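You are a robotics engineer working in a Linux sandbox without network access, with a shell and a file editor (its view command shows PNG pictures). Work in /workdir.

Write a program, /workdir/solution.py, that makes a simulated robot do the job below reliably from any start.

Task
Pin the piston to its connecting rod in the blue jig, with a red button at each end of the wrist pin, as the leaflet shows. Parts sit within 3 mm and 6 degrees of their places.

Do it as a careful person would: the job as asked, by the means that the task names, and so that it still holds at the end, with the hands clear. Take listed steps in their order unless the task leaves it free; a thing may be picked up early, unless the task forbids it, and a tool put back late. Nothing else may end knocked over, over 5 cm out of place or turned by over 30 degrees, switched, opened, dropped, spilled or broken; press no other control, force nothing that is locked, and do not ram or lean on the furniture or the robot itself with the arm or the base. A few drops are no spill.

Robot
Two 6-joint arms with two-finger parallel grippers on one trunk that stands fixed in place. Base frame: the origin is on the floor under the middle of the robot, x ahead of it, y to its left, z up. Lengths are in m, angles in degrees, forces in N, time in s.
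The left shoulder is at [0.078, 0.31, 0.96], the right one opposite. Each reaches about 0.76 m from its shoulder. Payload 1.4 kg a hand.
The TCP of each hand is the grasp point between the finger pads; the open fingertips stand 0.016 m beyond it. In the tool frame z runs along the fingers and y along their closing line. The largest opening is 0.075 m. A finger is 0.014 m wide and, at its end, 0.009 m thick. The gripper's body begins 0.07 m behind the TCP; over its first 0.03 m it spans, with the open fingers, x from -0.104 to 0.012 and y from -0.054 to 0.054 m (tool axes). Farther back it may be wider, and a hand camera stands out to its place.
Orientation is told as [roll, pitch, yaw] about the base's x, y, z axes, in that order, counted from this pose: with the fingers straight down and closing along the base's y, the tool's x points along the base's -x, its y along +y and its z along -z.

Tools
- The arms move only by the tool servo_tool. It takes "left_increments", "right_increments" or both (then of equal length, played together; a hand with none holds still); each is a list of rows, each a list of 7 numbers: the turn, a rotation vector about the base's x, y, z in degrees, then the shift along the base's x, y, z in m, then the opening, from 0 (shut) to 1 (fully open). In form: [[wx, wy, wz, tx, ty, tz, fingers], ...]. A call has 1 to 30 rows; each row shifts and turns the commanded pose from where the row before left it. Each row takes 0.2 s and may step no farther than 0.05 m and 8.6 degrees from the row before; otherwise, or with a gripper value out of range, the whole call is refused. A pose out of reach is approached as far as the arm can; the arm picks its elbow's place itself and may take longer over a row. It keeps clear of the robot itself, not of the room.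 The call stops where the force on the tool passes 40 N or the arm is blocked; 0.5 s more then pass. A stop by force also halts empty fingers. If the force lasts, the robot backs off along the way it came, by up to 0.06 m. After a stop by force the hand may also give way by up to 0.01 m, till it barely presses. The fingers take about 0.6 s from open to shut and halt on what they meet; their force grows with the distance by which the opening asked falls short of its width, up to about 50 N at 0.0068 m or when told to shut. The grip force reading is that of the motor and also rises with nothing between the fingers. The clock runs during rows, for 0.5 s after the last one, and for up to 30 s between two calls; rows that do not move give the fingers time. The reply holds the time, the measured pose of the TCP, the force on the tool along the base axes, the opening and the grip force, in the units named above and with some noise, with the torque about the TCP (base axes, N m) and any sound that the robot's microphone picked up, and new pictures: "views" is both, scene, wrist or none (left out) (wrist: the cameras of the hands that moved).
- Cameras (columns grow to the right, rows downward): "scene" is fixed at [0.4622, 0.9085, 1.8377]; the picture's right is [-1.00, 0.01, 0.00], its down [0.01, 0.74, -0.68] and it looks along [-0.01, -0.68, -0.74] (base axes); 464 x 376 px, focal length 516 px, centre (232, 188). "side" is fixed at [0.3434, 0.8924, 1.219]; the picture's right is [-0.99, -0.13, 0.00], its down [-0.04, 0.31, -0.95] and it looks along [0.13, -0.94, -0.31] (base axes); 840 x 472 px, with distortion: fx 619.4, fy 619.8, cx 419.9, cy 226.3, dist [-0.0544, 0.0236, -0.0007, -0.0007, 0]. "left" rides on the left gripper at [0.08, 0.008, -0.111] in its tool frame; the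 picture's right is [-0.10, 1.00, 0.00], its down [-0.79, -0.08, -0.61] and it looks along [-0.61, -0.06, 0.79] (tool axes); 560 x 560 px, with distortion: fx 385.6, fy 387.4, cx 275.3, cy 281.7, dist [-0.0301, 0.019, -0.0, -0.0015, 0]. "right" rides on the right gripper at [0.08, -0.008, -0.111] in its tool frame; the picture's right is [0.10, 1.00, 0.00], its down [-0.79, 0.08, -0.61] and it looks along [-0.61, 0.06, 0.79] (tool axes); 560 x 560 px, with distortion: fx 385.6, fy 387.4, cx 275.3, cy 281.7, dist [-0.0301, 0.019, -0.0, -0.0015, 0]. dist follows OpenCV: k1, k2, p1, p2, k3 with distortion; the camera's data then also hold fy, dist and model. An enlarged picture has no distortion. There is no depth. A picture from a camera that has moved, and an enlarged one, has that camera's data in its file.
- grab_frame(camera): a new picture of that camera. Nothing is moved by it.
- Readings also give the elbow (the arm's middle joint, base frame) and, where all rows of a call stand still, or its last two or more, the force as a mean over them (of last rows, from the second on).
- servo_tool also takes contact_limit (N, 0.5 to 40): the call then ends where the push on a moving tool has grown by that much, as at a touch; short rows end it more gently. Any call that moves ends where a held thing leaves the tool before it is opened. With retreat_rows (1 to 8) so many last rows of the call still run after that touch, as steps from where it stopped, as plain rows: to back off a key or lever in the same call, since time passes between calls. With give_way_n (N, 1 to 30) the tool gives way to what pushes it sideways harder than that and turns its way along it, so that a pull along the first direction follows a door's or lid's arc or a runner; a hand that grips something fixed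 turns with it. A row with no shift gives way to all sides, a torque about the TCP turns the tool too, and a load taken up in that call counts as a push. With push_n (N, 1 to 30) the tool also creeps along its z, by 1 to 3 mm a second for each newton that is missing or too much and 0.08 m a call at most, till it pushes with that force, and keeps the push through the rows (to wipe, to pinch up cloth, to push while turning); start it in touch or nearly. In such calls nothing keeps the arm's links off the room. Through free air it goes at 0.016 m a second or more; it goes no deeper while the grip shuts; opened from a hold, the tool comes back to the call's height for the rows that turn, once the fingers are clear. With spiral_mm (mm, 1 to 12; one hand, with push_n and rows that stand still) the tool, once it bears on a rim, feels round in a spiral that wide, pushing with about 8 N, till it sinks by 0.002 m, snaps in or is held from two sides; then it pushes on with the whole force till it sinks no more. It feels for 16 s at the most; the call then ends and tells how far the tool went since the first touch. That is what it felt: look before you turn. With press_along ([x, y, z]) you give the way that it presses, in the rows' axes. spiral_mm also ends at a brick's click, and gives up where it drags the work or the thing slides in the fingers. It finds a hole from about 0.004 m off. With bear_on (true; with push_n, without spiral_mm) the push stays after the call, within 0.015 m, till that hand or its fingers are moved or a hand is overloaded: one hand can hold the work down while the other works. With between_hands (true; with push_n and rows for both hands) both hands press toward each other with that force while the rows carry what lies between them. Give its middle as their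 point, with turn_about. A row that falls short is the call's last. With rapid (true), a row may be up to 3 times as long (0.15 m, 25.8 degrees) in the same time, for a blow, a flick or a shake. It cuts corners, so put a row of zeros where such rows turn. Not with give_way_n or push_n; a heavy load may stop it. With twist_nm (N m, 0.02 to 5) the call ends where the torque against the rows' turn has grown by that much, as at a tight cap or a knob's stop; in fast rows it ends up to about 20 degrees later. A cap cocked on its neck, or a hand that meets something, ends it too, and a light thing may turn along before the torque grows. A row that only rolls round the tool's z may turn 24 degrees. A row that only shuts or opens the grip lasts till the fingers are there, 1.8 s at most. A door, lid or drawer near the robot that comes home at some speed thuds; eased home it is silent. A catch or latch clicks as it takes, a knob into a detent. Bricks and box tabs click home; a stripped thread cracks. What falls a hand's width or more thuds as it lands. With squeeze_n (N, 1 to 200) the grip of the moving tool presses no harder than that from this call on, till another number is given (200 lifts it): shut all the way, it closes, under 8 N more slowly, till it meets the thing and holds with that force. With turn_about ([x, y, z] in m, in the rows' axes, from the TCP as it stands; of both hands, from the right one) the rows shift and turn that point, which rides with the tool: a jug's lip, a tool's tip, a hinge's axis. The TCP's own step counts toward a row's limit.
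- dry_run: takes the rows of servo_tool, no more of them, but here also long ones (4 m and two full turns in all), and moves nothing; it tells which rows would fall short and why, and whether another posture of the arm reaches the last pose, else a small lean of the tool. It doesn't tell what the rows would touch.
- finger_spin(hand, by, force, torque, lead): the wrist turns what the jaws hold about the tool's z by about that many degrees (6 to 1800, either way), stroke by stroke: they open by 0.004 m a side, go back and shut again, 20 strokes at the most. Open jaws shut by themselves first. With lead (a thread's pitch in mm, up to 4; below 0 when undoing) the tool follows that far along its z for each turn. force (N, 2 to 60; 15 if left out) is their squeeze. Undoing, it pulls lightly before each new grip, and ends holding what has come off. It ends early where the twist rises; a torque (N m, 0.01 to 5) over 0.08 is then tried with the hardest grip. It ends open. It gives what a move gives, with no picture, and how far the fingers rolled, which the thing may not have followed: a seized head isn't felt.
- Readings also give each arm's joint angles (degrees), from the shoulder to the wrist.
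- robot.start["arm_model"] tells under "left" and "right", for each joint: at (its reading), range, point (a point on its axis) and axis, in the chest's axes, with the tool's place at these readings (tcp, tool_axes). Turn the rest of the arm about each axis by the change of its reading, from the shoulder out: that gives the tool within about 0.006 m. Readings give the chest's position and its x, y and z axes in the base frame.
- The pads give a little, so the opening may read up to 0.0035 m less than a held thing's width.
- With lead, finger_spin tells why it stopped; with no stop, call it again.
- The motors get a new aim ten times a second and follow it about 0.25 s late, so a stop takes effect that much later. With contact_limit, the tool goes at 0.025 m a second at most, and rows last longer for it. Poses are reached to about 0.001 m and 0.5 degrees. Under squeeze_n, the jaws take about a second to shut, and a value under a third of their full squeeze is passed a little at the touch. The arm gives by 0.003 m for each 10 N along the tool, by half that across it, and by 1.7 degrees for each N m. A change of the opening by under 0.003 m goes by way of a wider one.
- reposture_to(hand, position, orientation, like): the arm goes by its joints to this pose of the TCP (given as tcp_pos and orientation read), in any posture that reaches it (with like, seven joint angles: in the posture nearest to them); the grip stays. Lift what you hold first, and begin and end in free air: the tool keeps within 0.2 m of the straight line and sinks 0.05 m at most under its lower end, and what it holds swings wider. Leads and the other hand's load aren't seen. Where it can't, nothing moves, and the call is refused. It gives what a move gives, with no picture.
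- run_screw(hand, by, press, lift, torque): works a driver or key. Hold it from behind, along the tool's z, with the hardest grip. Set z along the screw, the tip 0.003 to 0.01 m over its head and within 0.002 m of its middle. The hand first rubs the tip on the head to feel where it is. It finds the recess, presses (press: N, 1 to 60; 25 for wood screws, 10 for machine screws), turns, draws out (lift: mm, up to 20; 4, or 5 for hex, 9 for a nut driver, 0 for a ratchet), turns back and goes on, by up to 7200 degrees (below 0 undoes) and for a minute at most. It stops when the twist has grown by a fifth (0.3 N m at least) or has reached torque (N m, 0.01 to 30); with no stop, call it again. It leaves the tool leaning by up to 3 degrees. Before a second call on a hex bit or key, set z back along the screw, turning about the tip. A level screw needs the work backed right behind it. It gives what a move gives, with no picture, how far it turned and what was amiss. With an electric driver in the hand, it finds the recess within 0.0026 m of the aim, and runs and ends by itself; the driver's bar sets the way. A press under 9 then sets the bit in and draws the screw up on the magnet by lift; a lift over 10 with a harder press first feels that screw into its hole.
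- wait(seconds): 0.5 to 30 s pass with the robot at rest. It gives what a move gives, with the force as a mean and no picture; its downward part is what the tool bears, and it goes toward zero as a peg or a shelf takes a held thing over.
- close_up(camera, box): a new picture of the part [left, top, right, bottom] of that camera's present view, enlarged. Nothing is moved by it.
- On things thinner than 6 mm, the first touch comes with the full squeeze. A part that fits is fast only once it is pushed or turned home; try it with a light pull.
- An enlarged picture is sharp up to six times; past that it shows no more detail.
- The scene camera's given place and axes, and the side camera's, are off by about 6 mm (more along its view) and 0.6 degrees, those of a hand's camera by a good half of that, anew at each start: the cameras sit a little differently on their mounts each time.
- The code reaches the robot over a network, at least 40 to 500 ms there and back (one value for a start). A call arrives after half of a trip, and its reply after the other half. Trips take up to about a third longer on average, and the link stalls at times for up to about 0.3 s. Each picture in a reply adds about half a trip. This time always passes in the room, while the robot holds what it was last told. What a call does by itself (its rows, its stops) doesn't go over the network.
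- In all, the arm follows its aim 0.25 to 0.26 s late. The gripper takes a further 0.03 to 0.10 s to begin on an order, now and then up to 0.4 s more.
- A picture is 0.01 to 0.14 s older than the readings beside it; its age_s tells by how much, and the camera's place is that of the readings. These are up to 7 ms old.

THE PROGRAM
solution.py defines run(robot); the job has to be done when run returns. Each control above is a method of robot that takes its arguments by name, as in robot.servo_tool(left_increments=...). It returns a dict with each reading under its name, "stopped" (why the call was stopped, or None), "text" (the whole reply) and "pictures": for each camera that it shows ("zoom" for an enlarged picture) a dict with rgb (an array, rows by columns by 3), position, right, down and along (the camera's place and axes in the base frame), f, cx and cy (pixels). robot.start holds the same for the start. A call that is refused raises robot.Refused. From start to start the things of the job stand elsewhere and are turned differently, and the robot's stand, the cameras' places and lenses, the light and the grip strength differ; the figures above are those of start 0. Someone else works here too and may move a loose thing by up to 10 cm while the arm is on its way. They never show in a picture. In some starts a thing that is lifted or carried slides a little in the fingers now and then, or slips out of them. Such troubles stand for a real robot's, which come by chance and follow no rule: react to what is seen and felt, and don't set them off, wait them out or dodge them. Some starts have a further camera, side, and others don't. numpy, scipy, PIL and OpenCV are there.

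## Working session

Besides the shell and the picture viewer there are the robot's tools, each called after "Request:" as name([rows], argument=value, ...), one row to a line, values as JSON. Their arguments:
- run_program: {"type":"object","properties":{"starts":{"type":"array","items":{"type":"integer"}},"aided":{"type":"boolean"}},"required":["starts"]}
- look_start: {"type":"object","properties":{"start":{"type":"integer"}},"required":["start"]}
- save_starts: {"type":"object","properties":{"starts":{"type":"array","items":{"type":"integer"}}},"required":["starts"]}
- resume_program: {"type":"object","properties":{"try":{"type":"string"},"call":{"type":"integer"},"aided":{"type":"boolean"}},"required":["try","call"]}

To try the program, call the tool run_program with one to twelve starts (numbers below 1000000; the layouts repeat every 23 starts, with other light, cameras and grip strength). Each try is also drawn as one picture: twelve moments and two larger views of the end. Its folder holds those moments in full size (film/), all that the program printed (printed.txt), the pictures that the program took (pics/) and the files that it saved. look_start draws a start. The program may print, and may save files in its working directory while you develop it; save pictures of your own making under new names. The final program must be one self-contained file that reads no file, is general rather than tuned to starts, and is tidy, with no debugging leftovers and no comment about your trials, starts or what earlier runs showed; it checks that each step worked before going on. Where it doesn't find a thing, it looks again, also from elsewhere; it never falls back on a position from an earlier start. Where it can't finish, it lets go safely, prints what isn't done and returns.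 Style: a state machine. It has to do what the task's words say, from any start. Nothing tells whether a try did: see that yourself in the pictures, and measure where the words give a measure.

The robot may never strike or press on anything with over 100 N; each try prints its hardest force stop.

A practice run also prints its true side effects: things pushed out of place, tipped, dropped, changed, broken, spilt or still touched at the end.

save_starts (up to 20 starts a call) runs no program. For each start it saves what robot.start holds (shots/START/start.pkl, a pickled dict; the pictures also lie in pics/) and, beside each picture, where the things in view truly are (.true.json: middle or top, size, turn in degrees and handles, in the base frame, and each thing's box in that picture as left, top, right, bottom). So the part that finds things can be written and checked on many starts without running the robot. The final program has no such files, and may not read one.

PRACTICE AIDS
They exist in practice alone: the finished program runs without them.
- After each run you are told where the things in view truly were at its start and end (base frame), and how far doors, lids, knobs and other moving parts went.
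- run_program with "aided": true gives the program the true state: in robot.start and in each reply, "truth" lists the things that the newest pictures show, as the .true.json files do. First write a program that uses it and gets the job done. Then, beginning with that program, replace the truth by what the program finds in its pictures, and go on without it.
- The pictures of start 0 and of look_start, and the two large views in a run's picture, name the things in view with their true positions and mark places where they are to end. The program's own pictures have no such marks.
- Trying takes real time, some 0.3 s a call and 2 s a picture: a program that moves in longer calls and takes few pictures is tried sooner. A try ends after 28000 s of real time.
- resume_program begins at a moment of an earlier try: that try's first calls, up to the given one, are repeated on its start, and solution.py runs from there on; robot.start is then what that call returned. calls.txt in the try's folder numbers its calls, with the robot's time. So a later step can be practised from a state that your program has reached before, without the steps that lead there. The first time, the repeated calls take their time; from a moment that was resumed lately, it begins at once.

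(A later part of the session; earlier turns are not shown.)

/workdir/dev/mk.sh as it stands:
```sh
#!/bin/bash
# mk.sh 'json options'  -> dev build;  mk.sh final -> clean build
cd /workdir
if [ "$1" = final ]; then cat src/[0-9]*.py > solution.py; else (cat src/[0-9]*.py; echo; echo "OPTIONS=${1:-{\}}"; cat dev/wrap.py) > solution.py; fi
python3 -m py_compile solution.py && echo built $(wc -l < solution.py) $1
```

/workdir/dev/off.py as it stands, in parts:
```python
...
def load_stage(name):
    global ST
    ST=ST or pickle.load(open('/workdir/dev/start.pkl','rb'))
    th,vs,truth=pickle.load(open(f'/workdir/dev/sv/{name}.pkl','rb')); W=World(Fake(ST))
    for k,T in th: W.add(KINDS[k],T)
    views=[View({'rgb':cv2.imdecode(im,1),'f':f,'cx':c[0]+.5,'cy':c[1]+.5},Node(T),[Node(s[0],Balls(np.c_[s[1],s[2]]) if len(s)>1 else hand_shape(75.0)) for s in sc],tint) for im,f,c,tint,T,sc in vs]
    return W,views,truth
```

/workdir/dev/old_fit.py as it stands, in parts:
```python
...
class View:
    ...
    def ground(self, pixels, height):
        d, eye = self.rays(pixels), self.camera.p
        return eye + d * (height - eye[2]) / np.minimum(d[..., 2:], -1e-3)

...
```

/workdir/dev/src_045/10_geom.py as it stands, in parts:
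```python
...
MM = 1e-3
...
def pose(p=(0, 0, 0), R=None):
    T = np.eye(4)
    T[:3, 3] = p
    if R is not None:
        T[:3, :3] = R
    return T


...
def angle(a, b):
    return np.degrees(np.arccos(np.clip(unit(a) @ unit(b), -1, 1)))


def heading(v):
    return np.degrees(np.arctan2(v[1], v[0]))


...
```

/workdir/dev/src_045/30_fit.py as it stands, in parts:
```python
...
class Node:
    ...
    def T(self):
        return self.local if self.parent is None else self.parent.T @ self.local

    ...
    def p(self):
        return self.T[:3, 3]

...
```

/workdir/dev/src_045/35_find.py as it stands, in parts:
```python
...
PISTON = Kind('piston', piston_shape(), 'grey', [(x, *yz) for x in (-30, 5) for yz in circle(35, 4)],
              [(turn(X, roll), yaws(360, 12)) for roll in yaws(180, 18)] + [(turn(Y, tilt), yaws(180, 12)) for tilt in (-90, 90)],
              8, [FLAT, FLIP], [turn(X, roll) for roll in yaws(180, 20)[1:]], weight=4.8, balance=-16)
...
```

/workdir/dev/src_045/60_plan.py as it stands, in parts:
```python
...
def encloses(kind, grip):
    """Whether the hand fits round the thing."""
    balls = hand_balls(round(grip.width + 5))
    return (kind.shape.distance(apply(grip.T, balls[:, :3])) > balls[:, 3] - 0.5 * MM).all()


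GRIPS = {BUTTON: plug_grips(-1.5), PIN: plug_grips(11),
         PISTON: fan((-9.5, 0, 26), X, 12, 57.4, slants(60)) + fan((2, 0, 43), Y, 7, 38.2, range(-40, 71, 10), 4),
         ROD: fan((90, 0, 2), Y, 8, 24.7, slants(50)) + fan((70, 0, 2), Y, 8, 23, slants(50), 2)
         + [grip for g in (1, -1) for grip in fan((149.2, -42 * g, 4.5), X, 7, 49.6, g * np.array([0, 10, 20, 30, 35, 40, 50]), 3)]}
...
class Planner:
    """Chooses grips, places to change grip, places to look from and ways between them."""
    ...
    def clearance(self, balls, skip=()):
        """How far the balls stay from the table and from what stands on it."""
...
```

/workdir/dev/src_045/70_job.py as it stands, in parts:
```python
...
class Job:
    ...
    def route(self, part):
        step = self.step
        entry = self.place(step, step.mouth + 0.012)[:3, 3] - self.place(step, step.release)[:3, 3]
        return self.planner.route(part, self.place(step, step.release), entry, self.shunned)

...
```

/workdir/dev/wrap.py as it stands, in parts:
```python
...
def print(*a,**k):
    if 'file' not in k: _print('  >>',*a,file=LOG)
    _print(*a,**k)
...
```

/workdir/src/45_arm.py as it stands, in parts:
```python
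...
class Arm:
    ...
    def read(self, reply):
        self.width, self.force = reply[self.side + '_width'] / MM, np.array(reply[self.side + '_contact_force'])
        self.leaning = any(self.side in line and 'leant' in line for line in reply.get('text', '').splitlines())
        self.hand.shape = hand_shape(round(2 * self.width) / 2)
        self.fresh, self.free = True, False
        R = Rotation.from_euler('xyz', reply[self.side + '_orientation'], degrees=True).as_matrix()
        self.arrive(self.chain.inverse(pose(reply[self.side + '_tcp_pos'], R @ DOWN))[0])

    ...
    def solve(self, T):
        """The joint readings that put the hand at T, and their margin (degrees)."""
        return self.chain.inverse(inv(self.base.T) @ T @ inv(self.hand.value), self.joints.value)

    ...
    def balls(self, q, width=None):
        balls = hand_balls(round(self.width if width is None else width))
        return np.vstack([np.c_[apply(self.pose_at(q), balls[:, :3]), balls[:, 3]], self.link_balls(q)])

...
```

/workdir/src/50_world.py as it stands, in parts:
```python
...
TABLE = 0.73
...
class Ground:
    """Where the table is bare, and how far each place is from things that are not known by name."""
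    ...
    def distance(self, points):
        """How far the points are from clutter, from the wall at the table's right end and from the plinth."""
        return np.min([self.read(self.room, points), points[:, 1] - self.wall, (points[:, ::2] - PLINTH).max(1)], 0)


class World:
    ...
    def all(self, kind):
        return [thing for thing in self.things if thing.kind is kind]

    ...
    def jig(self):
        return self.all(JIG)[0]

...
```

View /workdir/pics/a.png

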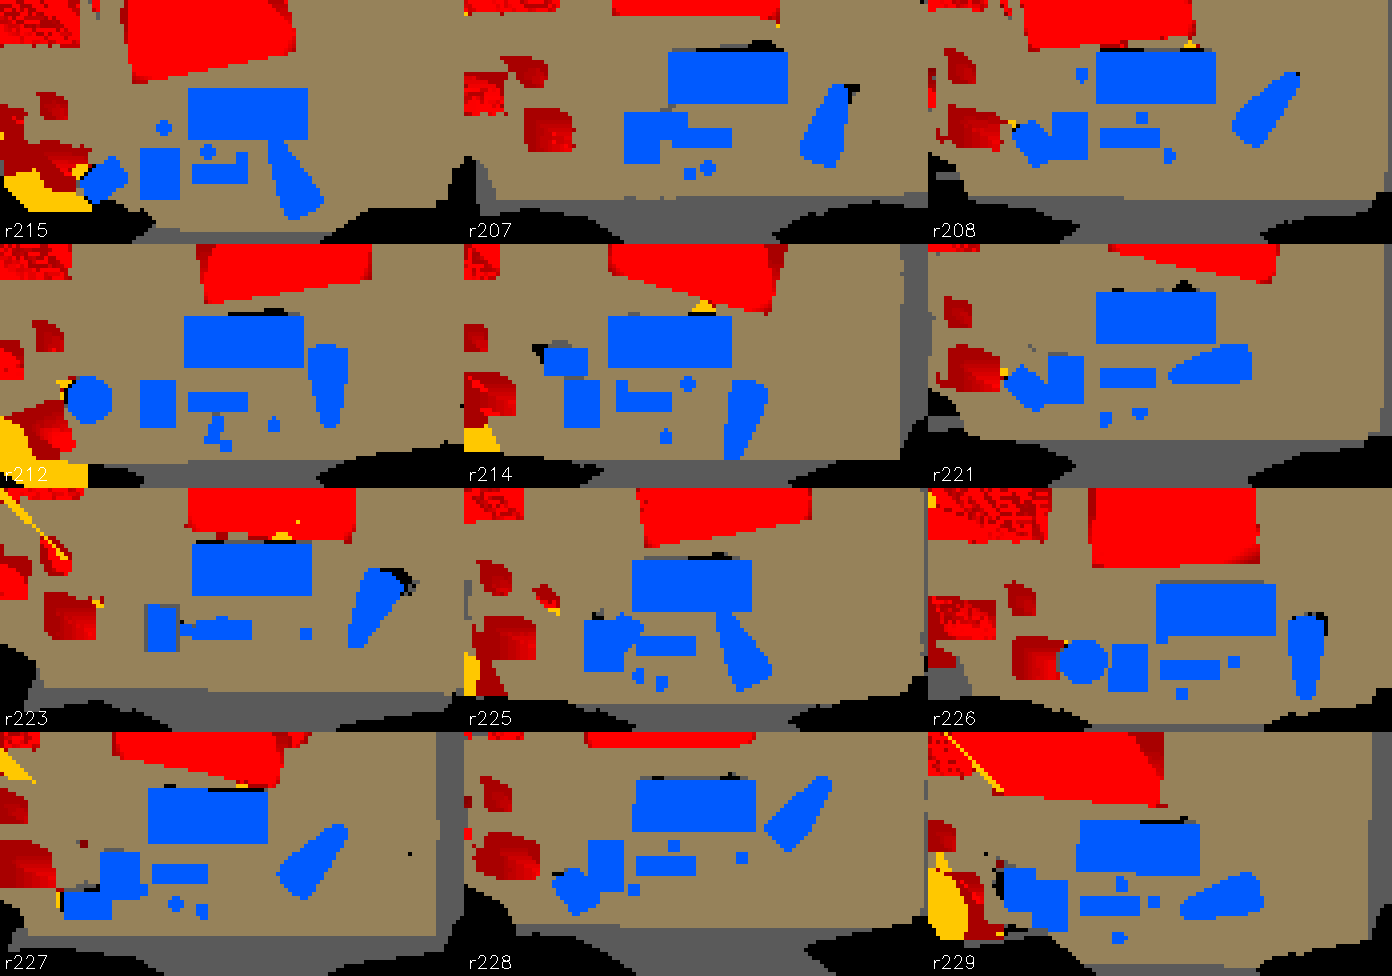

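```bash
cd /workdir; export OMP_NUM_THREADS=1; cat > dev/g3.py <<'E'
exec(open('/workdir/dev/off.py').read())
def tell(T):
    z=T[:3,2]; return '%.0f%s'%(angle(z,-Z),'' if T[2,0]<0 else 'h')
for a in sys.argv[1:]:
    W,views,_=load_stage(a); W.ground=Ground(views,W.things); P=Planner(W); J=W.jig.T
    print(a,'L',int(a.lstrip('r'))%23,end=' ')
    for th in W.all(PISTON):
        try:
            legs=P.route(th,J@pose(64.8*MM*Z),J[:3,:3]@(25*Z)*MM)
            ar,g,A,B=legs[0]
            print(' | '.join(f'{a.side[0]} w{g.width:.0f} {tell(A@g.T)}>{tell(Bp@g.T)}' for a,g,A,Bp in legs),'clear %.0f'%(1e3*P.clearance(ar.balls(ar.solve(A@g.T)[0],g.opening),[th])),end='')
        except Setback as e: print(e,th.p,end='')
    print(flush=True)
E
(timeout 550 python3 dev/g3.py r215 r207 r208 r212 r214 r221 r223 r225 r226 r227 r228 r229 92 93 94 95 96 > /tmp/a.txt 2>&1 &); timeout 550 python3 dev/g3.py 97 98 99 100 101 102 103 104 105 106 107 108 109 110 111 112 113 114; sleep 20; cat /tmp/a.txt
```

```text
97 L 5 l w38 20h>70 | l w57 30>30 clear 13
98 L 6 l w57 14>20 | r w57 50>50 clear 22
99 L 7 l w57 20>20 clear 25
100 L 8 l w57 40h>50 | l w57 20>20 clear 1
101 L 9 l w57 50>50 clear 32
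102 L 10 l w38 30h>60 | l w57 40>40 clear 13
103 L 11 l w38 53>30 clear 22
104 L 12 l w57 40>20h | l w57 30>30 clear 16
105 L 13 l w38 50>40h | l w57 30>30 clear 6
106 L 14 l w57 41>40 clear 30
107 L 15 l w57 20>20 | r w57 50>50 clear 12
108 L 16 l w57 30>40 clear 41
109 L 17 l w57 21>20 clear 40
110 L 18 l w57 20>30 clear 33
111 L 19 r w38 50>40h clear 13
112 L 20 l w57 20>20 clear 38
113 L 21 l w57 10h>0h | l w57 40>40 clear 11
114 L 22 l w57 10>0h | l w57 10>10 clear 13
r215 L 8 l w57 60>30h | l w57 20>20 clear -1
r207 L 0 r w57 43>20 | l w57 50>50 clear 13
r208 L 1 l w57 10h>10h | l w57 40>40 clear 9
r212 L 5 l w38 20h>70 | l w57 30>30 clear 14
r214 L 7 l w57 20>20 clear 25
r221 L 14 l w57 41>40 clear 32
r223 L 16 l w57 41>40 clear 43
r225 L 18 l w57 20>30 clear 33
r226 L 19 r w38 50>40h clear 13
r227 L 20 l w57 20>20 clear 38
r228 L 21 l w57 10>10 | l w57 40>40 clear 18
r229 L 22 l w57 10>0h | l w57 10>10 clear 30
92 L 0 r w57 44>20 | l w57 50>50 clear 13
93 L 1 l w57 2>0h | l w57 40>40 clear 9
94 L 2 l w57 30h>60 | r w57 60>60 clear 6
95 L 3 l w57 45>30h | l w57 30>30 clear 31
96 L 4 l w57 29>30 clear 31
```

```bash
cd /workdir; export OMP_NUM_THREADS=1; cat > dev/g4.py <<'E'
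exec(open('/workdir/dev/off.py').read())
for a in sys.argv[1:]:
    W,views,_=load_stage(a); W.ground=Ground(views,W.things); P=Planner(W); th=W.all(PISTON)[0]; print(a,th.p,th.T[:3,:3].round(2).tolist())
    for ar in W.arms:
      for gi,g in enumerate(GRIPS[PISTON]):
        if not encloses(PISTON,g): continue
        for k in PISTON.twins:
            T=th.T@k@g.T; q,m=ar.solve(T)
            if m<3 or T[2,2]>-0.3: continue
            b=ar.balls(q,g.opening); p,r=b[:,:3],b[:,3]
            d={'table':(p[:,2]-TABLE+.002-r).min(),'ground':(W.ground.distance(p)-r).min(),**{t.kind.name:(t.distance(p)-r).min() for t in W.things if t is not th}}
            n=min(d,key=d.get)
            print(' ',ar.side,gi,f'w{g.width:.0f} lean {angle(T[:3,2],-Z):.0f} to {heading(T[:3,2]):.0f}','back' if T[2,0]>=0 else '',f'm{m:.0f}',n,f'{d[n]*1e3:.0f}',f'table {d["table"]*1e3:.0f}')
E
timeout 300 python3 dev/g4.py r215 100
```

```text
r215 [0.361 0.351 0.779] [[0.8, -0.01, 0.59], [0.59, -0.02, -0.8], [0.02, 1.0, -0.01]]
  left 0 w57 lean 31 to 124 back m28 cradle 14 table 32
  left 2 w57 lean 41 to 125 back m17 cradle -1 table 27
  left 4 w57 lean 51 to 125 back m6 cradle -10 table 9
  left 16 w57 lean 70 to -53  m7 table -4 table -4
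  left 17 w57 lean 70 to -53 back m10 ground -21 table -20
  left 18 w57 lean 60 to -53  m16 ground -1 table 21
  left 19 w57 lean 60 to -53 back m18 ground -21 table -5
  left 20 w57 lean 50 to -53  m26 ground -2 table 38
  left 21 w57 lean 50 to -53 back m27 ground -12 table 11
  left 22 w57 lean 40 to -52  m36 ground -2 table 37
  left 23 w57 lean 40 to -52 back m36 ground -5 table 28
  left 24 w57 lean 30 to -52  m37 ground -2 table 37
  left 25 w57 lean 30 to -52 back m31 ground -2 table 33
100 [0.363 0.353 0.779] [[0.81, -0.01, 0.58], [0.58, -0.01, -0.81], [0.01, 1.0, 0.0]]
  left 0 w57 lean 30 to 124 back m29 cradle 15 table 32
  left 2 w57 lean 40 to 125 back m18 cradle 1 table 28
  left 4 w57 lean 50 to 125 back m7 cradle -9 table 10
  left 16 w57 lean 70 to -54  m5 ground -21 table -7
  left 17 w57 lean 70 to -54 back m10 table -21 table -21
  left 18 w57 lean 60 to -54  m16 ground -18 table 19
  left 19 w57 lean 60 to -54 back m18 ground -21 table -7
  left 20 w57 lean 50 to -54  m26 ground -13 table 37
  left 21 w57 lean 50 to -54 back m27 ground -14 table 10
  left 22 w57 lean 40 to -54  m36 ground -15 table 37
  left 23 w57 lean 40 to -54 back m36 ground -14 table 28
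  left 24 w57 lean 30 to -53  m39 ground -12 table 37
  left 25 w57 lean 30 to -53 back m32 ground -15 table 32
```

```bash
cd /workdir; dev/mk.sh '{"minutes":150}'; df -h /workdir | tail -1; du -sh runs
```

```text
built 2280 {"minutes":150}
/dev/vda        252G   15G   68G  18% /
12G	runs
```

Request:
run_program(starts=[250,273,238,231,251,244,232,230,233,234,239,240], aided=false)

```text
start 250: the program ran to its end; ended at 2384 s after 623 calls; force stops 1, the hardest at 40 N; side effects: none; picture: runs/046_start250/film.png
truly, at the start (base frame, m): red pin button middle [0.429, 0.256, 0.743], turned 50.0 degrees; forged piston middle [0.389, 0.387, 0.78], turned -177.0 degrees; bushed connecting rod middle [0.509, -0.183, 0.742], turned 139.0 degrees; steel wrist pin middle [0.393, 0.165, 0.761], turned -64.0 degrees; red pin button middle [0.375, 0.099, 0.739], turned -51.0 degrees; scrap tray middle [0.475, 0.53, 0.744], turned -90.0 degrees; rusty gear middle [0.625, 0.57, 0.764], turned -90.0 degrees; gear carton middle [0.625, 0.57, 0.74], turned -90.0 degrees
truly, at the end (base frame, m): red pin button middle [0.614, 0.175, 0.835], turned 163.0 degrees; forged piston middle [0.614, 0.183, 0.795], turned -90.0 degrees; bushed connecting rod middle [0.614, 0.092, 0.794], turned -90.0 degrees; steel wrist pin middle [0.614, 0.174, 0.795], turned -135.0 degrees; red pin button middle [0.614, 0.175, 0.754], turned 68.0 degrees; scrap tray middle [0.475, 0.53, 0.744], turned -90.0 degrees
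Setback: the left arm cannot reach its aim.
Setback: the left arm cannot reach its aim.
Setback: the left arm was stopped: stopped in row 20 (left hand): the held thing left the tool; the commanded pose is now the measured one.
Setback: the right arm has met something.
Setback: the fingers missed the pin.
Setback: the left arm was stopped: stopped in row 13 (left hand): the force on the tool passed its limit at 40 N (the readings are from after the stop); the commanded pose is now the measured one.
Setback: the pin is not where it was expected.
The piston is pinned to its rod, with a button at each end.

start 273: the program ran to its end; ended at 1218 s after 353 calls; force stops 0; side effects: none; picture: runs/046_start273/film.png
truly, at the start (base frame, m): red pin button middle [0.429, 0.256, 0.743], turned 50.0 degrees; forged piston middle [0.389, 0.387, 0.78], turned -177.0 degrees; bushed connecting rod middle [0.51, -0.183, 0.742], turned 139.0 degrees; steel wrist pin middle [0.393, 0.165, 0.761], turned -64.0 degrees; red pin button middle [0.375, 0.099, 0.739], turned -51.0 degrees; scrap tray middle [0.475, 0.53, 0.744], turned -90.0 degrees; rusty gear middle [0.625, 0.57, 0.764], turned -90.0 degrees; gear carton middle [0.625, 0.57, 0.74], turned -90.0 degrees
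truly, at the end (base frame, m): red pin button middle [0.614, 0.174, 0.835], turned 102.0 degrees; forged piston middle [0.614, 0.183, 0.795], turned -90.0 degrees; bushed connecting rod middle [0.614, 0.092, 0.794], turned -90.0 degrees; steel wrist pin middle [0.614, 0.174, 0.795], turned -3.0 degrees; red pin button middle [0.614, 0.175, 0.754], turned -45.0 degrees; scrap tray middle [0.475, 0.53, 0.744], turned -90.0 degrees
The piston is pinned to its rod, with a button at each end.

start 238: the program ran to its end; ended at 1230 s after 346 calls; force stops 0; side effects: none; picture: runs/046_start238/film.png
truly, at the start (base frame, m): red pin button middle [0.48, 0.198, 0.739], turned 44.0 degrees; forged piston middle [0.347, 0.348, 0.781], turned 36.0 degrees; bushed connecting rod middle [0.358, -0.119, 0.742], turned -154.0 degrees; steel wrist pin middle [0.421, 0.088, 0.761], turned -10.0 degrees; red pin button middle [0.399, 0.002, 0.742], turned 65.0 degrees; scrap tray middle [0.376, 0.451, 0.744], turned -94.0 degrees
truly, at the end (base frame, m): red pin button middle [0.514, 0.075, 0.754], turned 66.0 degrees; forged piston middle [0.514, 0.084, 0.795], turned -90.0 degrees; bushed connecting rod middle [0.514, -0.007, 0.794], turned -90.0 degrees; steel wrist pin middle [0.514, 0.075, 0.795], turned -93.0 degrees; red pin button middle [0.514, 0.075, 0.835], turned 1.0 degrees; scrap tray middle [0.376, 0.451, 0.744], turned -94.0 degrees; gear carton middle [0.525, 0.47, 0.74], turned -90.0 degrees
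Setback: SVD did not converge.
The piston is pinned to its rod, with a button at each end.

start 231: the program ran to its end; ended at 1903 s after 548 calls; force stops 0; side effects: none; picture: runs/046_start231/film.png
truly, at the start (base frame, m): red pin button middle [0.62, 0.226, 0.739], turned 15.0 degrees; forged piston middle [0.447, 0.343, 0.78], turned 126.0 degrees; bushed connecting rod middle [0.545, -0.244, 0.742], turned 139.0 degrees; steel wrist pin middle [0.517, 0.075, 0.761], turned 77.0 degrees; red pin button middle [0.419, 0.005, 0.739], turned 176.0 degrees; scrap tray middle [0.475, 0.48, 0.744], turned -90.0 degrees
truly, at the end (base frame, m): red pin button middle [0.614, 0.125, 0.835], turned -8.0 degrees; forged piston middle [0.614, 0.133, 0.795], turned -90.0 degrees; bushed connecting rod middle [0.614, 0.042, 0.794], turned -90.0 degrees; steel wrist pin middle [0.614, 0.124, 0.795], turned 135.0 degrees; red pin button middle [0.614, 0.125, 0.754], turned 157.0 degrees; scrap tray middle [0.475, 0.48, 0.744], turned -90.0 degrees
Setback: the left arm cannot reach its aim.
Setback: the left arm cannot reach its aim.
Setback: the left arm cannot reach its aim.
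Setback: the left arm was stopped: stopped in row 11 (left hand): the held thing left the tool; the commanded pose is now the measured one.
Setback: the left arm cannot reach its aim.
Setback: the left arm cannot reach its aim.
The piston is pinned to its rod, with a button at each end.

start 251: the program ran to its end; ended at 1204 s after 350 calls; force stops 0; side effects: none; picture: runs/046_start251/film.png
truly, at the start (base frame, m): red pin button middle [0.404, 0.185, 0.739], turned -175.0 degrees; forged piston middle [0.4, 0.332, 0.784], turned 128.0 degrees; bushed connecting rod middle [0.606, -0.231, 0.742], turned 141.0 degrees; steel wrist pin middle [0.519, 0.089, 0.761], turned -175.0 degrees; red pin button middle [0.485, -0.084, 0.739], turned -173.0 degrees
truly, at the end (base frame, m): red pin button middle [0.615, 0.125, 0.754], turned 135.0 degrees; forged piston middle [0.616, 0.133, 0.795], turned -90.0 degrees; bushed connecting rod middle [0.615, 0.042, 0.794], turned -90.0 degrees; steel wrist pin middle [0.616, 0.125, 0.795], turned -90.0 degrees; red pin button middle [0.616, 0.124, 0.835], turned -170.0 degrees; scrap tray middle [0.475, 0.48, 0.744], turned -90.0 degrees
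The piston is pinned to its rod, with a button at each end.

start 244: the program ran to its end; ended at 1496 s after 402 calls; force stops 0; side effects: none; picture: runs/046_start244/film.png
truly, at the start (base frame, m): red pin button middle [0.362, 0.159, 0.739], turned 82.0 degrees; forged piston middle [0.441, 0.351, 0.78], turned -41.0 degrees; bushed connecting rod middle [0.492, -0.105, 0.742], turned -79.0 degrees; steel wrist pin middle [0.38, 0.073, 0.761], turned -164.0 degrees; red pin button middle [0.464, 0.085, 0.747], turned 100.0 degrees; scrap tray middle [0.475, 0.48, 0.744], turned -90.0 degrees
truly, at the end (base frame, m): red pin button middle [0.614, 0.125, 0.835], turned -10.0 degrees; forged piston middle [0.614, 0.133, 0.795], turned -90.0 degrees; bushed connecting rod middle [0.614, 0.042, 0.794], turned -90.0 degrees; steel wrist pin middle [0.614, 0.125, 0.795], turned -100.0 degrees; red pin button middle [0.614, 0.125, 0.754], turned 21.0 degrees; scrap tray middle [0.475, 0.48, 0.744], turned -90.0 degrees
Setback: the left arm cannot reach its aim.
Setback: the left arm cannot reach its aim.
Setback: the left arm cannot reach its aim.
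The piston is pinned to its rod, with a button at each end.

start 232: the program ran to its end; ended at 1113 s after 328 calls; force stops 0; side effects: none; picture: runs/046_start232/film.png
truly, at the start (base frame, m): red pin button middle [0.409, 0.08, 0.739], turned -90.0 degrees; forged piston middle [0.439, 0.295, 0.781], turned 23.0 degrees; bushed connecting rod middle [0.537, -0.304, 0.742], turned -43.0 degrees; steel wrist pin middle [0.561, 0.123, 0.761], turned 3.0 degrees; red pin button middle [0.448, -0.077, 0.743], turned -38.0 degrees; scrap tray middle [0.474, 0.392, 0.744], turned -93.0 degrees; black cover nut middle [0.557, 0.527, 0.827], turned -90.0 degrees; black cover nut middle [0.592, 0.527, 0.827], turned -90.0 degrees; gold pump cover middle [0.575, 0.571, 0.814], turned -90.0 degrees; blue gear housing middle [0.575, 0.571, 0.792], turned -90.0 degrees; black cover nut middle [0.575, 0.616, 0.827], turned -90.0 degrees; rusty gear middle [0.625, 0.42, 0.764], turned -90.0 degrees; gear carton middle [0.625, 0.42, 0.74], turned -90.0 degrees
truly, at the end (base frame, m): red pin button middle [0.614, 0.025, 0.754], turned -90.0 degrees; forged piston middle [0.614, 0.033, 0.795], turned -90.0 degrees; bushed connecting rod middle [0.614, -0.058, 0.794], turned -90.0 degrees; steel wrist pin middle [0.613, 0.025, 0.795], turned 41.0 degrees; red pin button middle [0.614, 0.025, 0.835], turned -12.0 degrees; scrap tray middle [0.474, 0.392, 0.744], turned -93.0 degrees; black cover nut middle [0.557, 0.527, 0.827], turned -90.0 degrees; black cover nut middle [0.592, 0.527, 0.827], turned -90.0 degrees
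Setback: the piston has moved.
The piston is pinned to its rod, with a button at each end.

start 230: the program ran to its end; ended at 1238 s after 340 calls; force stops 0; side effects: none; picture: runs/046_start230/film.png
truly, at the start (base frame, m): red pin button middle [0.375, 0.039, 0.739], turned 112.0 degrees; forged piston middle [0.497, 0.095, 0.784], turned -2.0 degrees; bushed connecting rod middle [0.496, -0.314, 0.742], turned 162.0 degrees; steel wrist pin middle [0.465, 0.005, 0.769], turned 90.0 degrees; red pin button middle [0.387, -0.009, 0.739], turned -99.0 degrees; scrap tray middle [0.475, 0.38, 0.744], turned -90.0 degrees
truly, at the end (base frame, m): red pin button middle [0.614, 0.025, 0.754], turned 145.0 degrees; forged piston middle [0.614, 0.033, 0.795], turned -90.0 degrees; bushed connecting rod middle [0.614, -0.058, 0.794], turned -90.0 degrees; steel wrist pin middle [0.614, 0.024, 0.795], turned 158.0 degrees; red pin button middle [0.614, 0.024, 0.835], turned 0.0 degrees; scrap tray middle [0.475, 0.38, 0.744], turned -90.0 degrees; black cover nut middle [0.557, 0.527, 0.827], turned -90.0 degrees; black cover nut middle [0.592, 0.527, 0.827], turned -90.0 degrees
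Setback: the rod has moved.
The piston is pinned to its rod, with a button at each end.

start 233: the program ran to its end; ended at 1135 s after 348 calls; force stops 0; side effects: none; picture: runs/046_start233/film.png
truly, at the start (base frame, m): red pin button middle [0.331, 0.161, 0.739], turned 8.0 degrees; forged piston middle [0.58, 0.238, 0.781], turned 113.0 degrees; bushed connecting rod middle [0.368, -0.159, 0.742], turned -80.0 degrees; steel wrist pin middle [0.472, 0.071, 0.761], turned -62.0 degrees; red pin button middle [0.337, -0.001, 0.739], turned -111.0 degrees; scrap tray middle [0.425, 0.43, 0.744], turned -90.0 degrees
truly, at the end (base frame, m): red pin button middle [0.564, 0.075, 0.835], turned 11.0 degrees; forged piston middle [0.564, 0.083, 0.795], turned -90.0 degrees; bushed connecting rod middle [0.564, -0.008, 0.794], turned -90.0 degrees; steel wrist pin middle [0.564, 0.074, 0.795], turned -112.0 degrees; red pin button middle [0.564, 0.075, 0.754], turned -68.0 degrees; scrap tray middle [0.425, 0.43, 0.744], turned -90.0 degrees; black cover nut middle [0.507, 0.577, 0.827], turned -90.0 degrees; black cover nut middle [0.542, 0.577, 0.827], turned -90.0 degrees; rusty gear middle [0.575, 0.47, 0.764], turned -90.0 degrees
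The piston is pinned to its rod, with a button at each end.

start 234: the program ran to its end; ended at 1108 s after 316 calls; force stops 0; side effects: none; picture: runs/046_start234/film.png
truly, at the start (base frame, m): red pin button middle [0.571, 0.2, 0.739], turned -100.0 degrees; forged piston middle [0.47, 0.279, 0.781], turned 5.0 degrees; bushed connecting rod middle [0.443, -0.118, 0.742], turned -155.0 degrees; steel wrist pin middle [0.402, 0.111, 0.761], turned -101.0 degrees; red pin button middle [0.502, 0.1, 0.739], turned 172.0 degrees; scrap tray middle [0.475, 0.43, 0.744], turned -90.0 degrees
truly, at the end (base frame, m): red pin button middle [0.615, 0.075, 0.754], turned -149.0 degrees; forged piston middle [0.615, 0.083, 0.795], turned -90.0 degrees; bushed connecting rod middle [0.615, -0.008, 0.794], turned -90.0 degrees; steel wrist pin middle [0.615, 0.074, 0.795], turned 24.0 degrees; red pin button middle [0.615, 0.074, 0.835], turned 114.0 degrees; scrap tray middle [0.475, 0.43, 0.744], turned -90.0 degrees; black cover nut middle [0.557, 0.577, 0.827], turned -90.0 degrees
Setback: the pin has moved.
Setback: the left arm cannot reach its aim.
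The piston is pinned to its rod, with a button at each end.

start 239: the program ran to its end; ended at 2086 s after 592 calls; force stops 0; side effects: none; picture: runs/046_start239/film.png
truly, at the start (base frame, m): red pin button middle [0.372, 0.046, 0.739], turned -178.0 degrees; forged piston middle [0.403, 0.24, 0.78], turned -165.0 degrees; bushed connecting rod middle [0.484, -0.243, 0.742], turned -53.0 degrees; steel wrist pin middle [0.377, -0.034, 0.761], turned 110.0 degrees; red pin button middle [0.51, -0.085, 0.739], turned 10.0 degrees; scrap tray middle [0.475, 0.38, 0.744], turned -90.0 degrees
truly, at the end (base frame, m): red pin button middle [0.614, 0.024, 0.754], turned 179.0 degrees; forged piston middle [0.614, 0.033, 0.795], turned -91.0 degrees; bushed connecting rod middle [0.614, -0.058, 0.794], turned -90.0 degrees; steel wrist pin middle [0.614, 0.024, 0.795], turned 46.0 degrees; red pin button middle [0.614, 0.025, 0.835], turned -1.0 degrees; scrap tray middle [0.475, 0.38, 0.744], turned -90.0 degrees; black cover nut middle [0.557, 0.527, 0.827], turned -90.0 degrees; black cover nut middle [0.592, 0.527, 0.827], turned -90.0 degrees
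Setback: the rod is not where it was expected.
Setback: the left arm cannot reach its aim.
Setback: the left arm cannot reach its aim.
Setback: the left arm cannot reach its aim.
Setback: the left arm cannot reach its aim.
Setback: the left arm was stopped: stopped in row 17 (left hand): the held thing left the tool; the commanded pose is now the measured one.
Setback: the pin has to be put down again and again.
The piston is pinned to its rod, with a button at each end.

start 240: the program ran to its end; ended at 1041 s after 305 calls; force stops 0; side effects: none; picture: runs/046_start240/film.png
truly, at the start (base frame, m): red pin button middle [0.317, 0.068, 0.739], turned 22.0 degrees; forged piston middle [0.379, 0.307, 0.759], turned 53.0 degrees; bushed connecting rod middle [0.479, -0.334, 0.742], turned -128.0 degrees; steel wrist pin middle [0.32, -0.094, 0.761], turned -40.0 degrees; red pin button middle [0.366, -0.125, 0.739], turned -169.0 degrees
truly, at the end (base frame, m): red pin button middle [0.564, 0.025, 0.835], turned 41.0 degrees; forged piston middle [0.564, 0.033, 0.795], turned -90.0 degrees; bushed connecting rod middle [0.564, -0.057, 0.794], turned -90.0 degrees; steel wrist pin middle [0.564, 0.025, 0.795], turned 44.0 degrees; red pin button middle [0.564, 0.025, 0.754], turned 133.0 degrees; scrap tray middle [0.44, 0.434, 0.744], turned -102.0 degrees; black cover nut middle [0.507, 0.527, 0.827], turned -90.0 degrees; black cover nut middle [0.542, 0.527, 0.827], turned -90.0 degrees; gold pump cover middle [0.525, 0.57, 0.814], turned -90.0 degrees; rusty gear middle [0.575, 0.42, 0.764], turned -90.0 degrees; blue gear housing middle [0.525, 0.57, 0.792], turned -90.0 degrees; gear carton middle [0.575, 0.42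, 0.74], turned -90.0 degrees; black cover nut middle [0.525, 0.616, 0.827], turned -90.0 degrees
The piston is pinned to its rod, with a button at each end.
```

```bash
cd /workdir; for n in 244 231 234; do echo "--- $n"; grep -E "^==|>>|!!|LOST|route" runs/046_start$n/log.txt | awk '/step 3/{f=1} f' | cut -c1-190 | head -60; done
```

```text
--- 244
== choose #185 t=649 cpu=185 step 3
== fetch #185 t=649 cpu=185 step 3
  route 2.5s l w23 (0.38 0.08 lean 35 to -114)->(0.61 0.13 lean 35 to -29)
== carry #198 t=707 cpu=190 step 3
  route 0.9s l w22 (0.38 0.07 lean 32 to -114)->(0.61 0.13 lean 34 to -28)
== present #199 t=707 cpu=192 step 3
  >> Setback: the left arm cannot reach its aim.
== recover #211 t=762 cpu=199 step 3
== carry #213 t=775 cpu=199 step 3
  route 2.0s l w22 (0.60 0.13 lean 34 to -28)->(0.61 0.13 lean 32 to -14)
== present #214 t=775 cpu=200 step 3
  >> Setback: the left arm cannot reach its aim.
== recover #220 t=789 cpu=204 step 3
== carry #222 t=801 cpu=204 step 3
  route 1.6s l w22 (0.61 0.13 lean 30 to -14)->(0.42 -0.05 lean 31 to -102) | l w23 (0.42 -0.04 lean 45 to -105)->(0.61 0.13 lean 45 to -30)
== park #223 t=801 cpu=206 step 3
== fetch #242 t=892 cpu=211 step 3
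  route 2.6s l w23 (0.42 -0.04 lean 43 to -104)->(0.61 0.13 lean 45 to -30)
== carry #254 t=935 cpu=215 step 3
  route 1.6s l w22 (0.42 -0.05 lean 38 to -104)->(0.61 0.13 lean 44 to -44)
== present #255 t=935 cpu=217 step 3
  >> Setback: the left arm cannot reach its aim.
== recover #268 t=994 cpu=222 step 3
== carry #270 t=1007 cpu=222 step 3
  route 3.6s l w22 (0.61 0.13 lean 43 to -44)->(0.42 -0.05 lean 31 to -106) | l w23 (0.42 -0.04 lean 45 to -105)->(0.61 0.13 lean 45 to -30)
== park #271 t=1007 cpu=224 step 3
== fetch #290 t=1094 cpu=229 step 3
  route 5.1s l w23 (0.42 -0.04 lean 44 to -105)->(0.61 0.13 lean 45 to -30)
== carry #302 t=1137 cpu=233 step 3
  route 2.2s l w22 (0.42 -0.04 lean 37 to -105)->(0.61 0.13 lean 43 to -43)
== present #303 t=1137 cpu=235 step 3
== enter #319 t=1205 cpu=243 step 3
== lower #331 t=1233 cpu=249 step 3
== check #340 t=1265 cpu=253 step 3
== choose #342 t=1265 cpu=256 step 4
== fetch #342 t=1265 cpu=256 step 4
  route 2.4s l w23 (0.36 0.15 lean 46 to 56)->(0.61 0.13 lean 45 to -30)
== carry #358 t=1344 cpu=263 step 4
  route 1.8s l w21 (0.36 0.15 lean 46 to 56)->(0.61 0.13 lean 43 to -30)
== present #359 t=1344 cpu=265 step 4
== enter #373 t=1398 cpu=272 step 4
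== lower #379 t=1412 cpu=275 step 4
== check #382 t=1425 cpu=275 step 4
== push #384 t=1425 cpu=278 step 4
== check #396 t=1467 cpu=280 step 4
== choose #398 t=1467 cpu=282 step 5
== finish #398 t=1467 cpu=283 step 5
== report #402 t=1496 cpu=283 step 5
  >> The piston is pinned to its rod, with a button at each end.
--- 231
== choose #244 t=817 cpu=206 step 3
== fetch #244 t=817 cpu=206 step 3
  route 1.1s l w23 (0.51 0.07 lean 35 to -74)->(0.61 0.12 lean 35 to -31)
== carry #258 t=870 cpu=211 step 3
  route 0.8s l w22 (0.51 0.07 lean 33 to -73)->(0.61 0.12 lean 35 to -30)
== present #259 t=870 cpu=213 step 3
  >> Setback: the left arm cannot reach its aim.
== recover #272 t=926 cpu=220 step 3
== carry #274 t=937 cpu=220 step 3
  route 1.8s l w22 (0.60 0.13 lean 34 to -31)->(0.61 0.12 lean 31 to -16)
== present #275 t=937 cpu=221 step 3
  >> Setback: the left arm cannot reach its aim.
== recover #293 t=1016 cpu=229 step 3
== carry #295 t=1025 cpu=229 step 3
  route 2.8s l w22 (0.60 0.13 lean 30 to -17)->(0.42 -0.07 lean 30 to -104) | l w23 (0.42 -0.07 lean 35 to -105)->(0.61 0.12 lean 35 to -31)
== park #296 t=1025 cpu=231 step 3
== fetch #310 t=1082 cpu=236 step 3
  route 2.0s l w23 (0.42 -0.06 lean 34 to -105)->(0.61 0.12 lean 35 to -31)
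== carry #320 t=1113 cpu=239 step 3
  route 1.2s l w22 (0.42 -0.06 lean 31 to -106)->(0.61 0.12 lean 37 to -46)
== present #321 t=1113 cpu=240 step 3
  >> Setback: the left arm cannot reach its aim.
== recover #335 t=1175 cpu=248 step 3
== carry #337 t=1185 cpu=248 step 3
  route 0.9s l w22 (0.60 0.13 lean 37 to -46)->(0.42 -0.07 lean 30 to -105) | l w23 (0.42 -0.07 lean 35 to -105)->(0.61 0.12 lean 35 to -31)
== park #338 t=1185 cpu=249 step 3
== fetch #353 t=1240 cpu=253 step 3
  route 1.3s l w23 (0.42 -0.06 lean 34 to -106)->(0.61 0.12 lean 35 to -31)
   !! 363 stopped in row 11 (left hand): the held thing left the tool; the commanded pose is now the measured one None
  >> Setback: the left arm was stopped: stopped in row 11 (left hand): the held thing left the tool; the commanded pose is now the measured one.
== recover #364 t=1269 cpu=256 step 3
== survey #366 t=1276 cpu=256 step 3
== choose #403 t=1413 cpu=314 step 3
== fetch #403 t=1413 cpu=314 step 3
  route 0.9s l w23 (0.42 -0.06 lean 35 to -109)->(0.61 0.12 lean 35 to -31)
== carry #413 t=1478 cpu=317 step 3
  route 0.8s l w22 (0.42 -0.06 lean 32 to -109)->(0.61 0.12 lean 38 to -44)
== present #414 t=1478 cpu=318 step 3
  >> Setback: the left arm cannot reach its aim.
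== recover #426 t=1530 cpu=324 step 3
== carry #428 t=1540 cpu=324 step 3
  route 0.9s l w22 (0.60 0.13 lean 37 to -44)->(0.61 0.12 lean 32 to -32)
== present #429 t=1540 cpu=326 step 3
  >> Setback: the left arm cannot reach its aim.
== recover #443 t=1606 cpu=331 step 3
== carry #445 t=1616 cpu=331 step 3
  route 0.8s l w22 (0.61 0.12 lean 31 to -32)->(0.61 0.12 lean 31 to -16)
== present #446 t=1616 cpu=333 step 3
== enter #464 t=1661 cpu=341 step 3
== lower #482 t=1699 cpu=352 step 3
== check #492 t=1728 cpu=356 step 3
== choose #494 t=1728 cpu=359 step 4
== fetch #494 t=1728 cpu=359 step 4
  route 2.4s l w23 (0.61 0.22 lean 36 to -9)->(0.61 0.12 lean 35 to -31)
== carry #503 t=1766 cpu=364 step 4
  route 1.5s l w22 (0.62 0.22 lean 35 to -9)->(0.61 0.12 lean 35 to -31)
== present #504 t=1766 cpu=366 step 4
== enter #518 t=1815 cpu=373 step 4
== lower #524 t=1827 cpu=376 step 4
== check #527 t=1838 cpu=376 step 4
--- 234
== choose #176 t=652 cpu=170 step 3
== fetch #176 t=652 cpu=170 step 3
  route 2.1s l w23 (0.39 0.11 lean 35 to -116)->(0.60 0.07 lean 35 to -30)
  >> Setback: the pin has moved.
== recover #179 t=666 cpu=175 step 3
== choose #179 t=666 cpu=175 step 3
== fetch #179 t=666 cpu=175 step 3
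  route 1.4s l w23 (0.38 0.01 lean 28 to -137)->(0.60 0.07 lean 35 to -30)
== carry #192 t=722 cpu=181 step 3
  route 0.8s l w22 (0.38 0.02 lean 33 to -130)->(0.60 0.07 lean 33 to -28)
== present #193 t=722 cpu=182 step 3
  >> Setback: the left arm cannot reach its aim.
== recover #206 t=780 cpu=188 step 3
== carry #208 t=790 cpu=188 step 3
  route 2.0s l w22 (0.58 0.07 lean 31 to -29)->(0.60 0.07 lean 35 to -15)
== present #209 t=790 cpu=190 step 3
== enter #222 t=825 cpu=196 step 3
== lower #234 t=851 cpu=203 step 3
== check #246 t=887 cpu=209 step 3
== choose #248 t=887 cpu=213 step 4
== fetch #248 t=887 cpu=213 step 4
  route 4.0s l w23 (0.48 0.10 lean 48 to -1)->(0.60 0.07 lean 45 to -46)
== carry #264 t=948 cpu=221 step 4
  route 3.3s l w22 (0.49 0.10 lean 46 to -3)->(0.60 0.07 lean 56 to -62)
== present #265 t=948 cpu=223 step 4
== enter #281 t=1000 cpu=232 step 4
== lower #293 t=1026 cpu=240 step 4
== check #296 t=1039 cpu=240 step 4
== push #298 t=1039 cpu=243 step 4
== check #310 t=1080 cpu=246 step 4
== choose #312 t=1080 cpu=248 step 5
== finish #312 t=1080 cpu=248 step 5
== report #316 t=1108 cpu=248 step 5
  >> The piston is pinned to its rod, with a button at each end.
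```

```bash
cd /workdir; grep -B14 -A6 "SVD" runs/046_start238/log.txt | cut -c1-200
```

```text
  move #187 r want [163.4  50.9  29.7] left [0.7 0.6 2.7] 1.1d bias [-0.1 -0.1  0.3 -0.2  0.3 -0.3] F [-0.1  0.  -5.9] w24.7
  way l 0.2s to (0.35 0.09 lean 38 to -15) n1 lack 0
  move #189 l want [ 108.5 -237.7  -53.4] left [ 1.4 -0.9  1.1] 0.1d bias [-0.   0.1  0.  -0.   0.2 -0.1] F [ 0.3 -0.4  0.9] w75.0
  look #191 4.6s jig0.76/0.7 str0.65/0.8 rod0.67/1.7 pis0.72/1.0 cra0.77/0.5 but0.77/0.7 pin0.75/1.2 
  look #193 1.8s jig0.78/0.5 str0.59/0.1 rod0.75/1.4 pis0.75/1.1 but0.79/0.4 pin0.74/1.1 
    offset depth 53.8 (mouth 36) aside [ 0.  -0.4 22.8] tilt 1.3
  move #194 r want [  0.7   5.6 -20.8] left [-1.   2.9  0.8] 0.2d bias [ 0.1  0.2 -0.4  0.3  0.2 -0.2] F [ 4.3  1.8 -5.5] w25.3
  look #196 2.4s jig0.75/0.6 str0.56/0.2 rod0.75/1.4 pis0.75/1.0 but0.82/1.0 pin0.74/1.1 
    offset depth 49.1 (mouth 36) aside [ 0.   0.8 -0.6] tilt 0.3
== slide #196 t=744 cpu=194 step 2
  move #197 r want [-0.3  7.7  0.4] left [-0.7  0.8  0.8] 0.2d bias [-0.  -0.   0.  -0.1  0.3 -0.3] F [ 1.2  0.1 -5.8] w25.3
  look #199 1.2s jig0.76/0.6 str0.57/0.2 rod0.73/1.4 pis0.75/1.0 but0.81/1.0 pin0.75/1.1 
    offset depth 42.3 (mouth 36) aside [ 0.  -0.5 -0.8] tilt 0.4
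  move #200 r want [ 0.8 16.3  0.8] left [0.  0.1 1.3] 0.4d bias [-0.   0.3 -0.5  0.5  0.2 -0.2] F [ 3.   2.3 -6. ] w25.2
  >> Setback: SVD did not converge.
== recover #202 t=758 cpu=197 step 2
    offset depth 27.5 (mouth 36) aside [ 0.   0.1 -1.6] tilt 0.9
  move #204 r want [ -0.6 -20.9   2.2] left [ 1.5 -0.1 -0.3] 0.1d bias [-0.1 -0.   0.5 -0.2  0.4 -0.2] F [ 1.   0.7 -6.1] push [0. 0. 0.] w25.2
  move #205 r want [-0.1 -5.1 19.3] left [1.1 0.  0.6] 0.1d bias [-0.1  0.1  0.1  0.   0.4 -0.3] F [ 0.9  0.5 -6.3] w25.3
== carry #205 t=772 cpu=197 step 2
  look #206 1.1s jig0.67/0.1 str0.63/0.8 rod0.66/0.9 pis0.78/0.1 cra0.78/0.4 but0.82/0.2 pin0.71/0.4 
```

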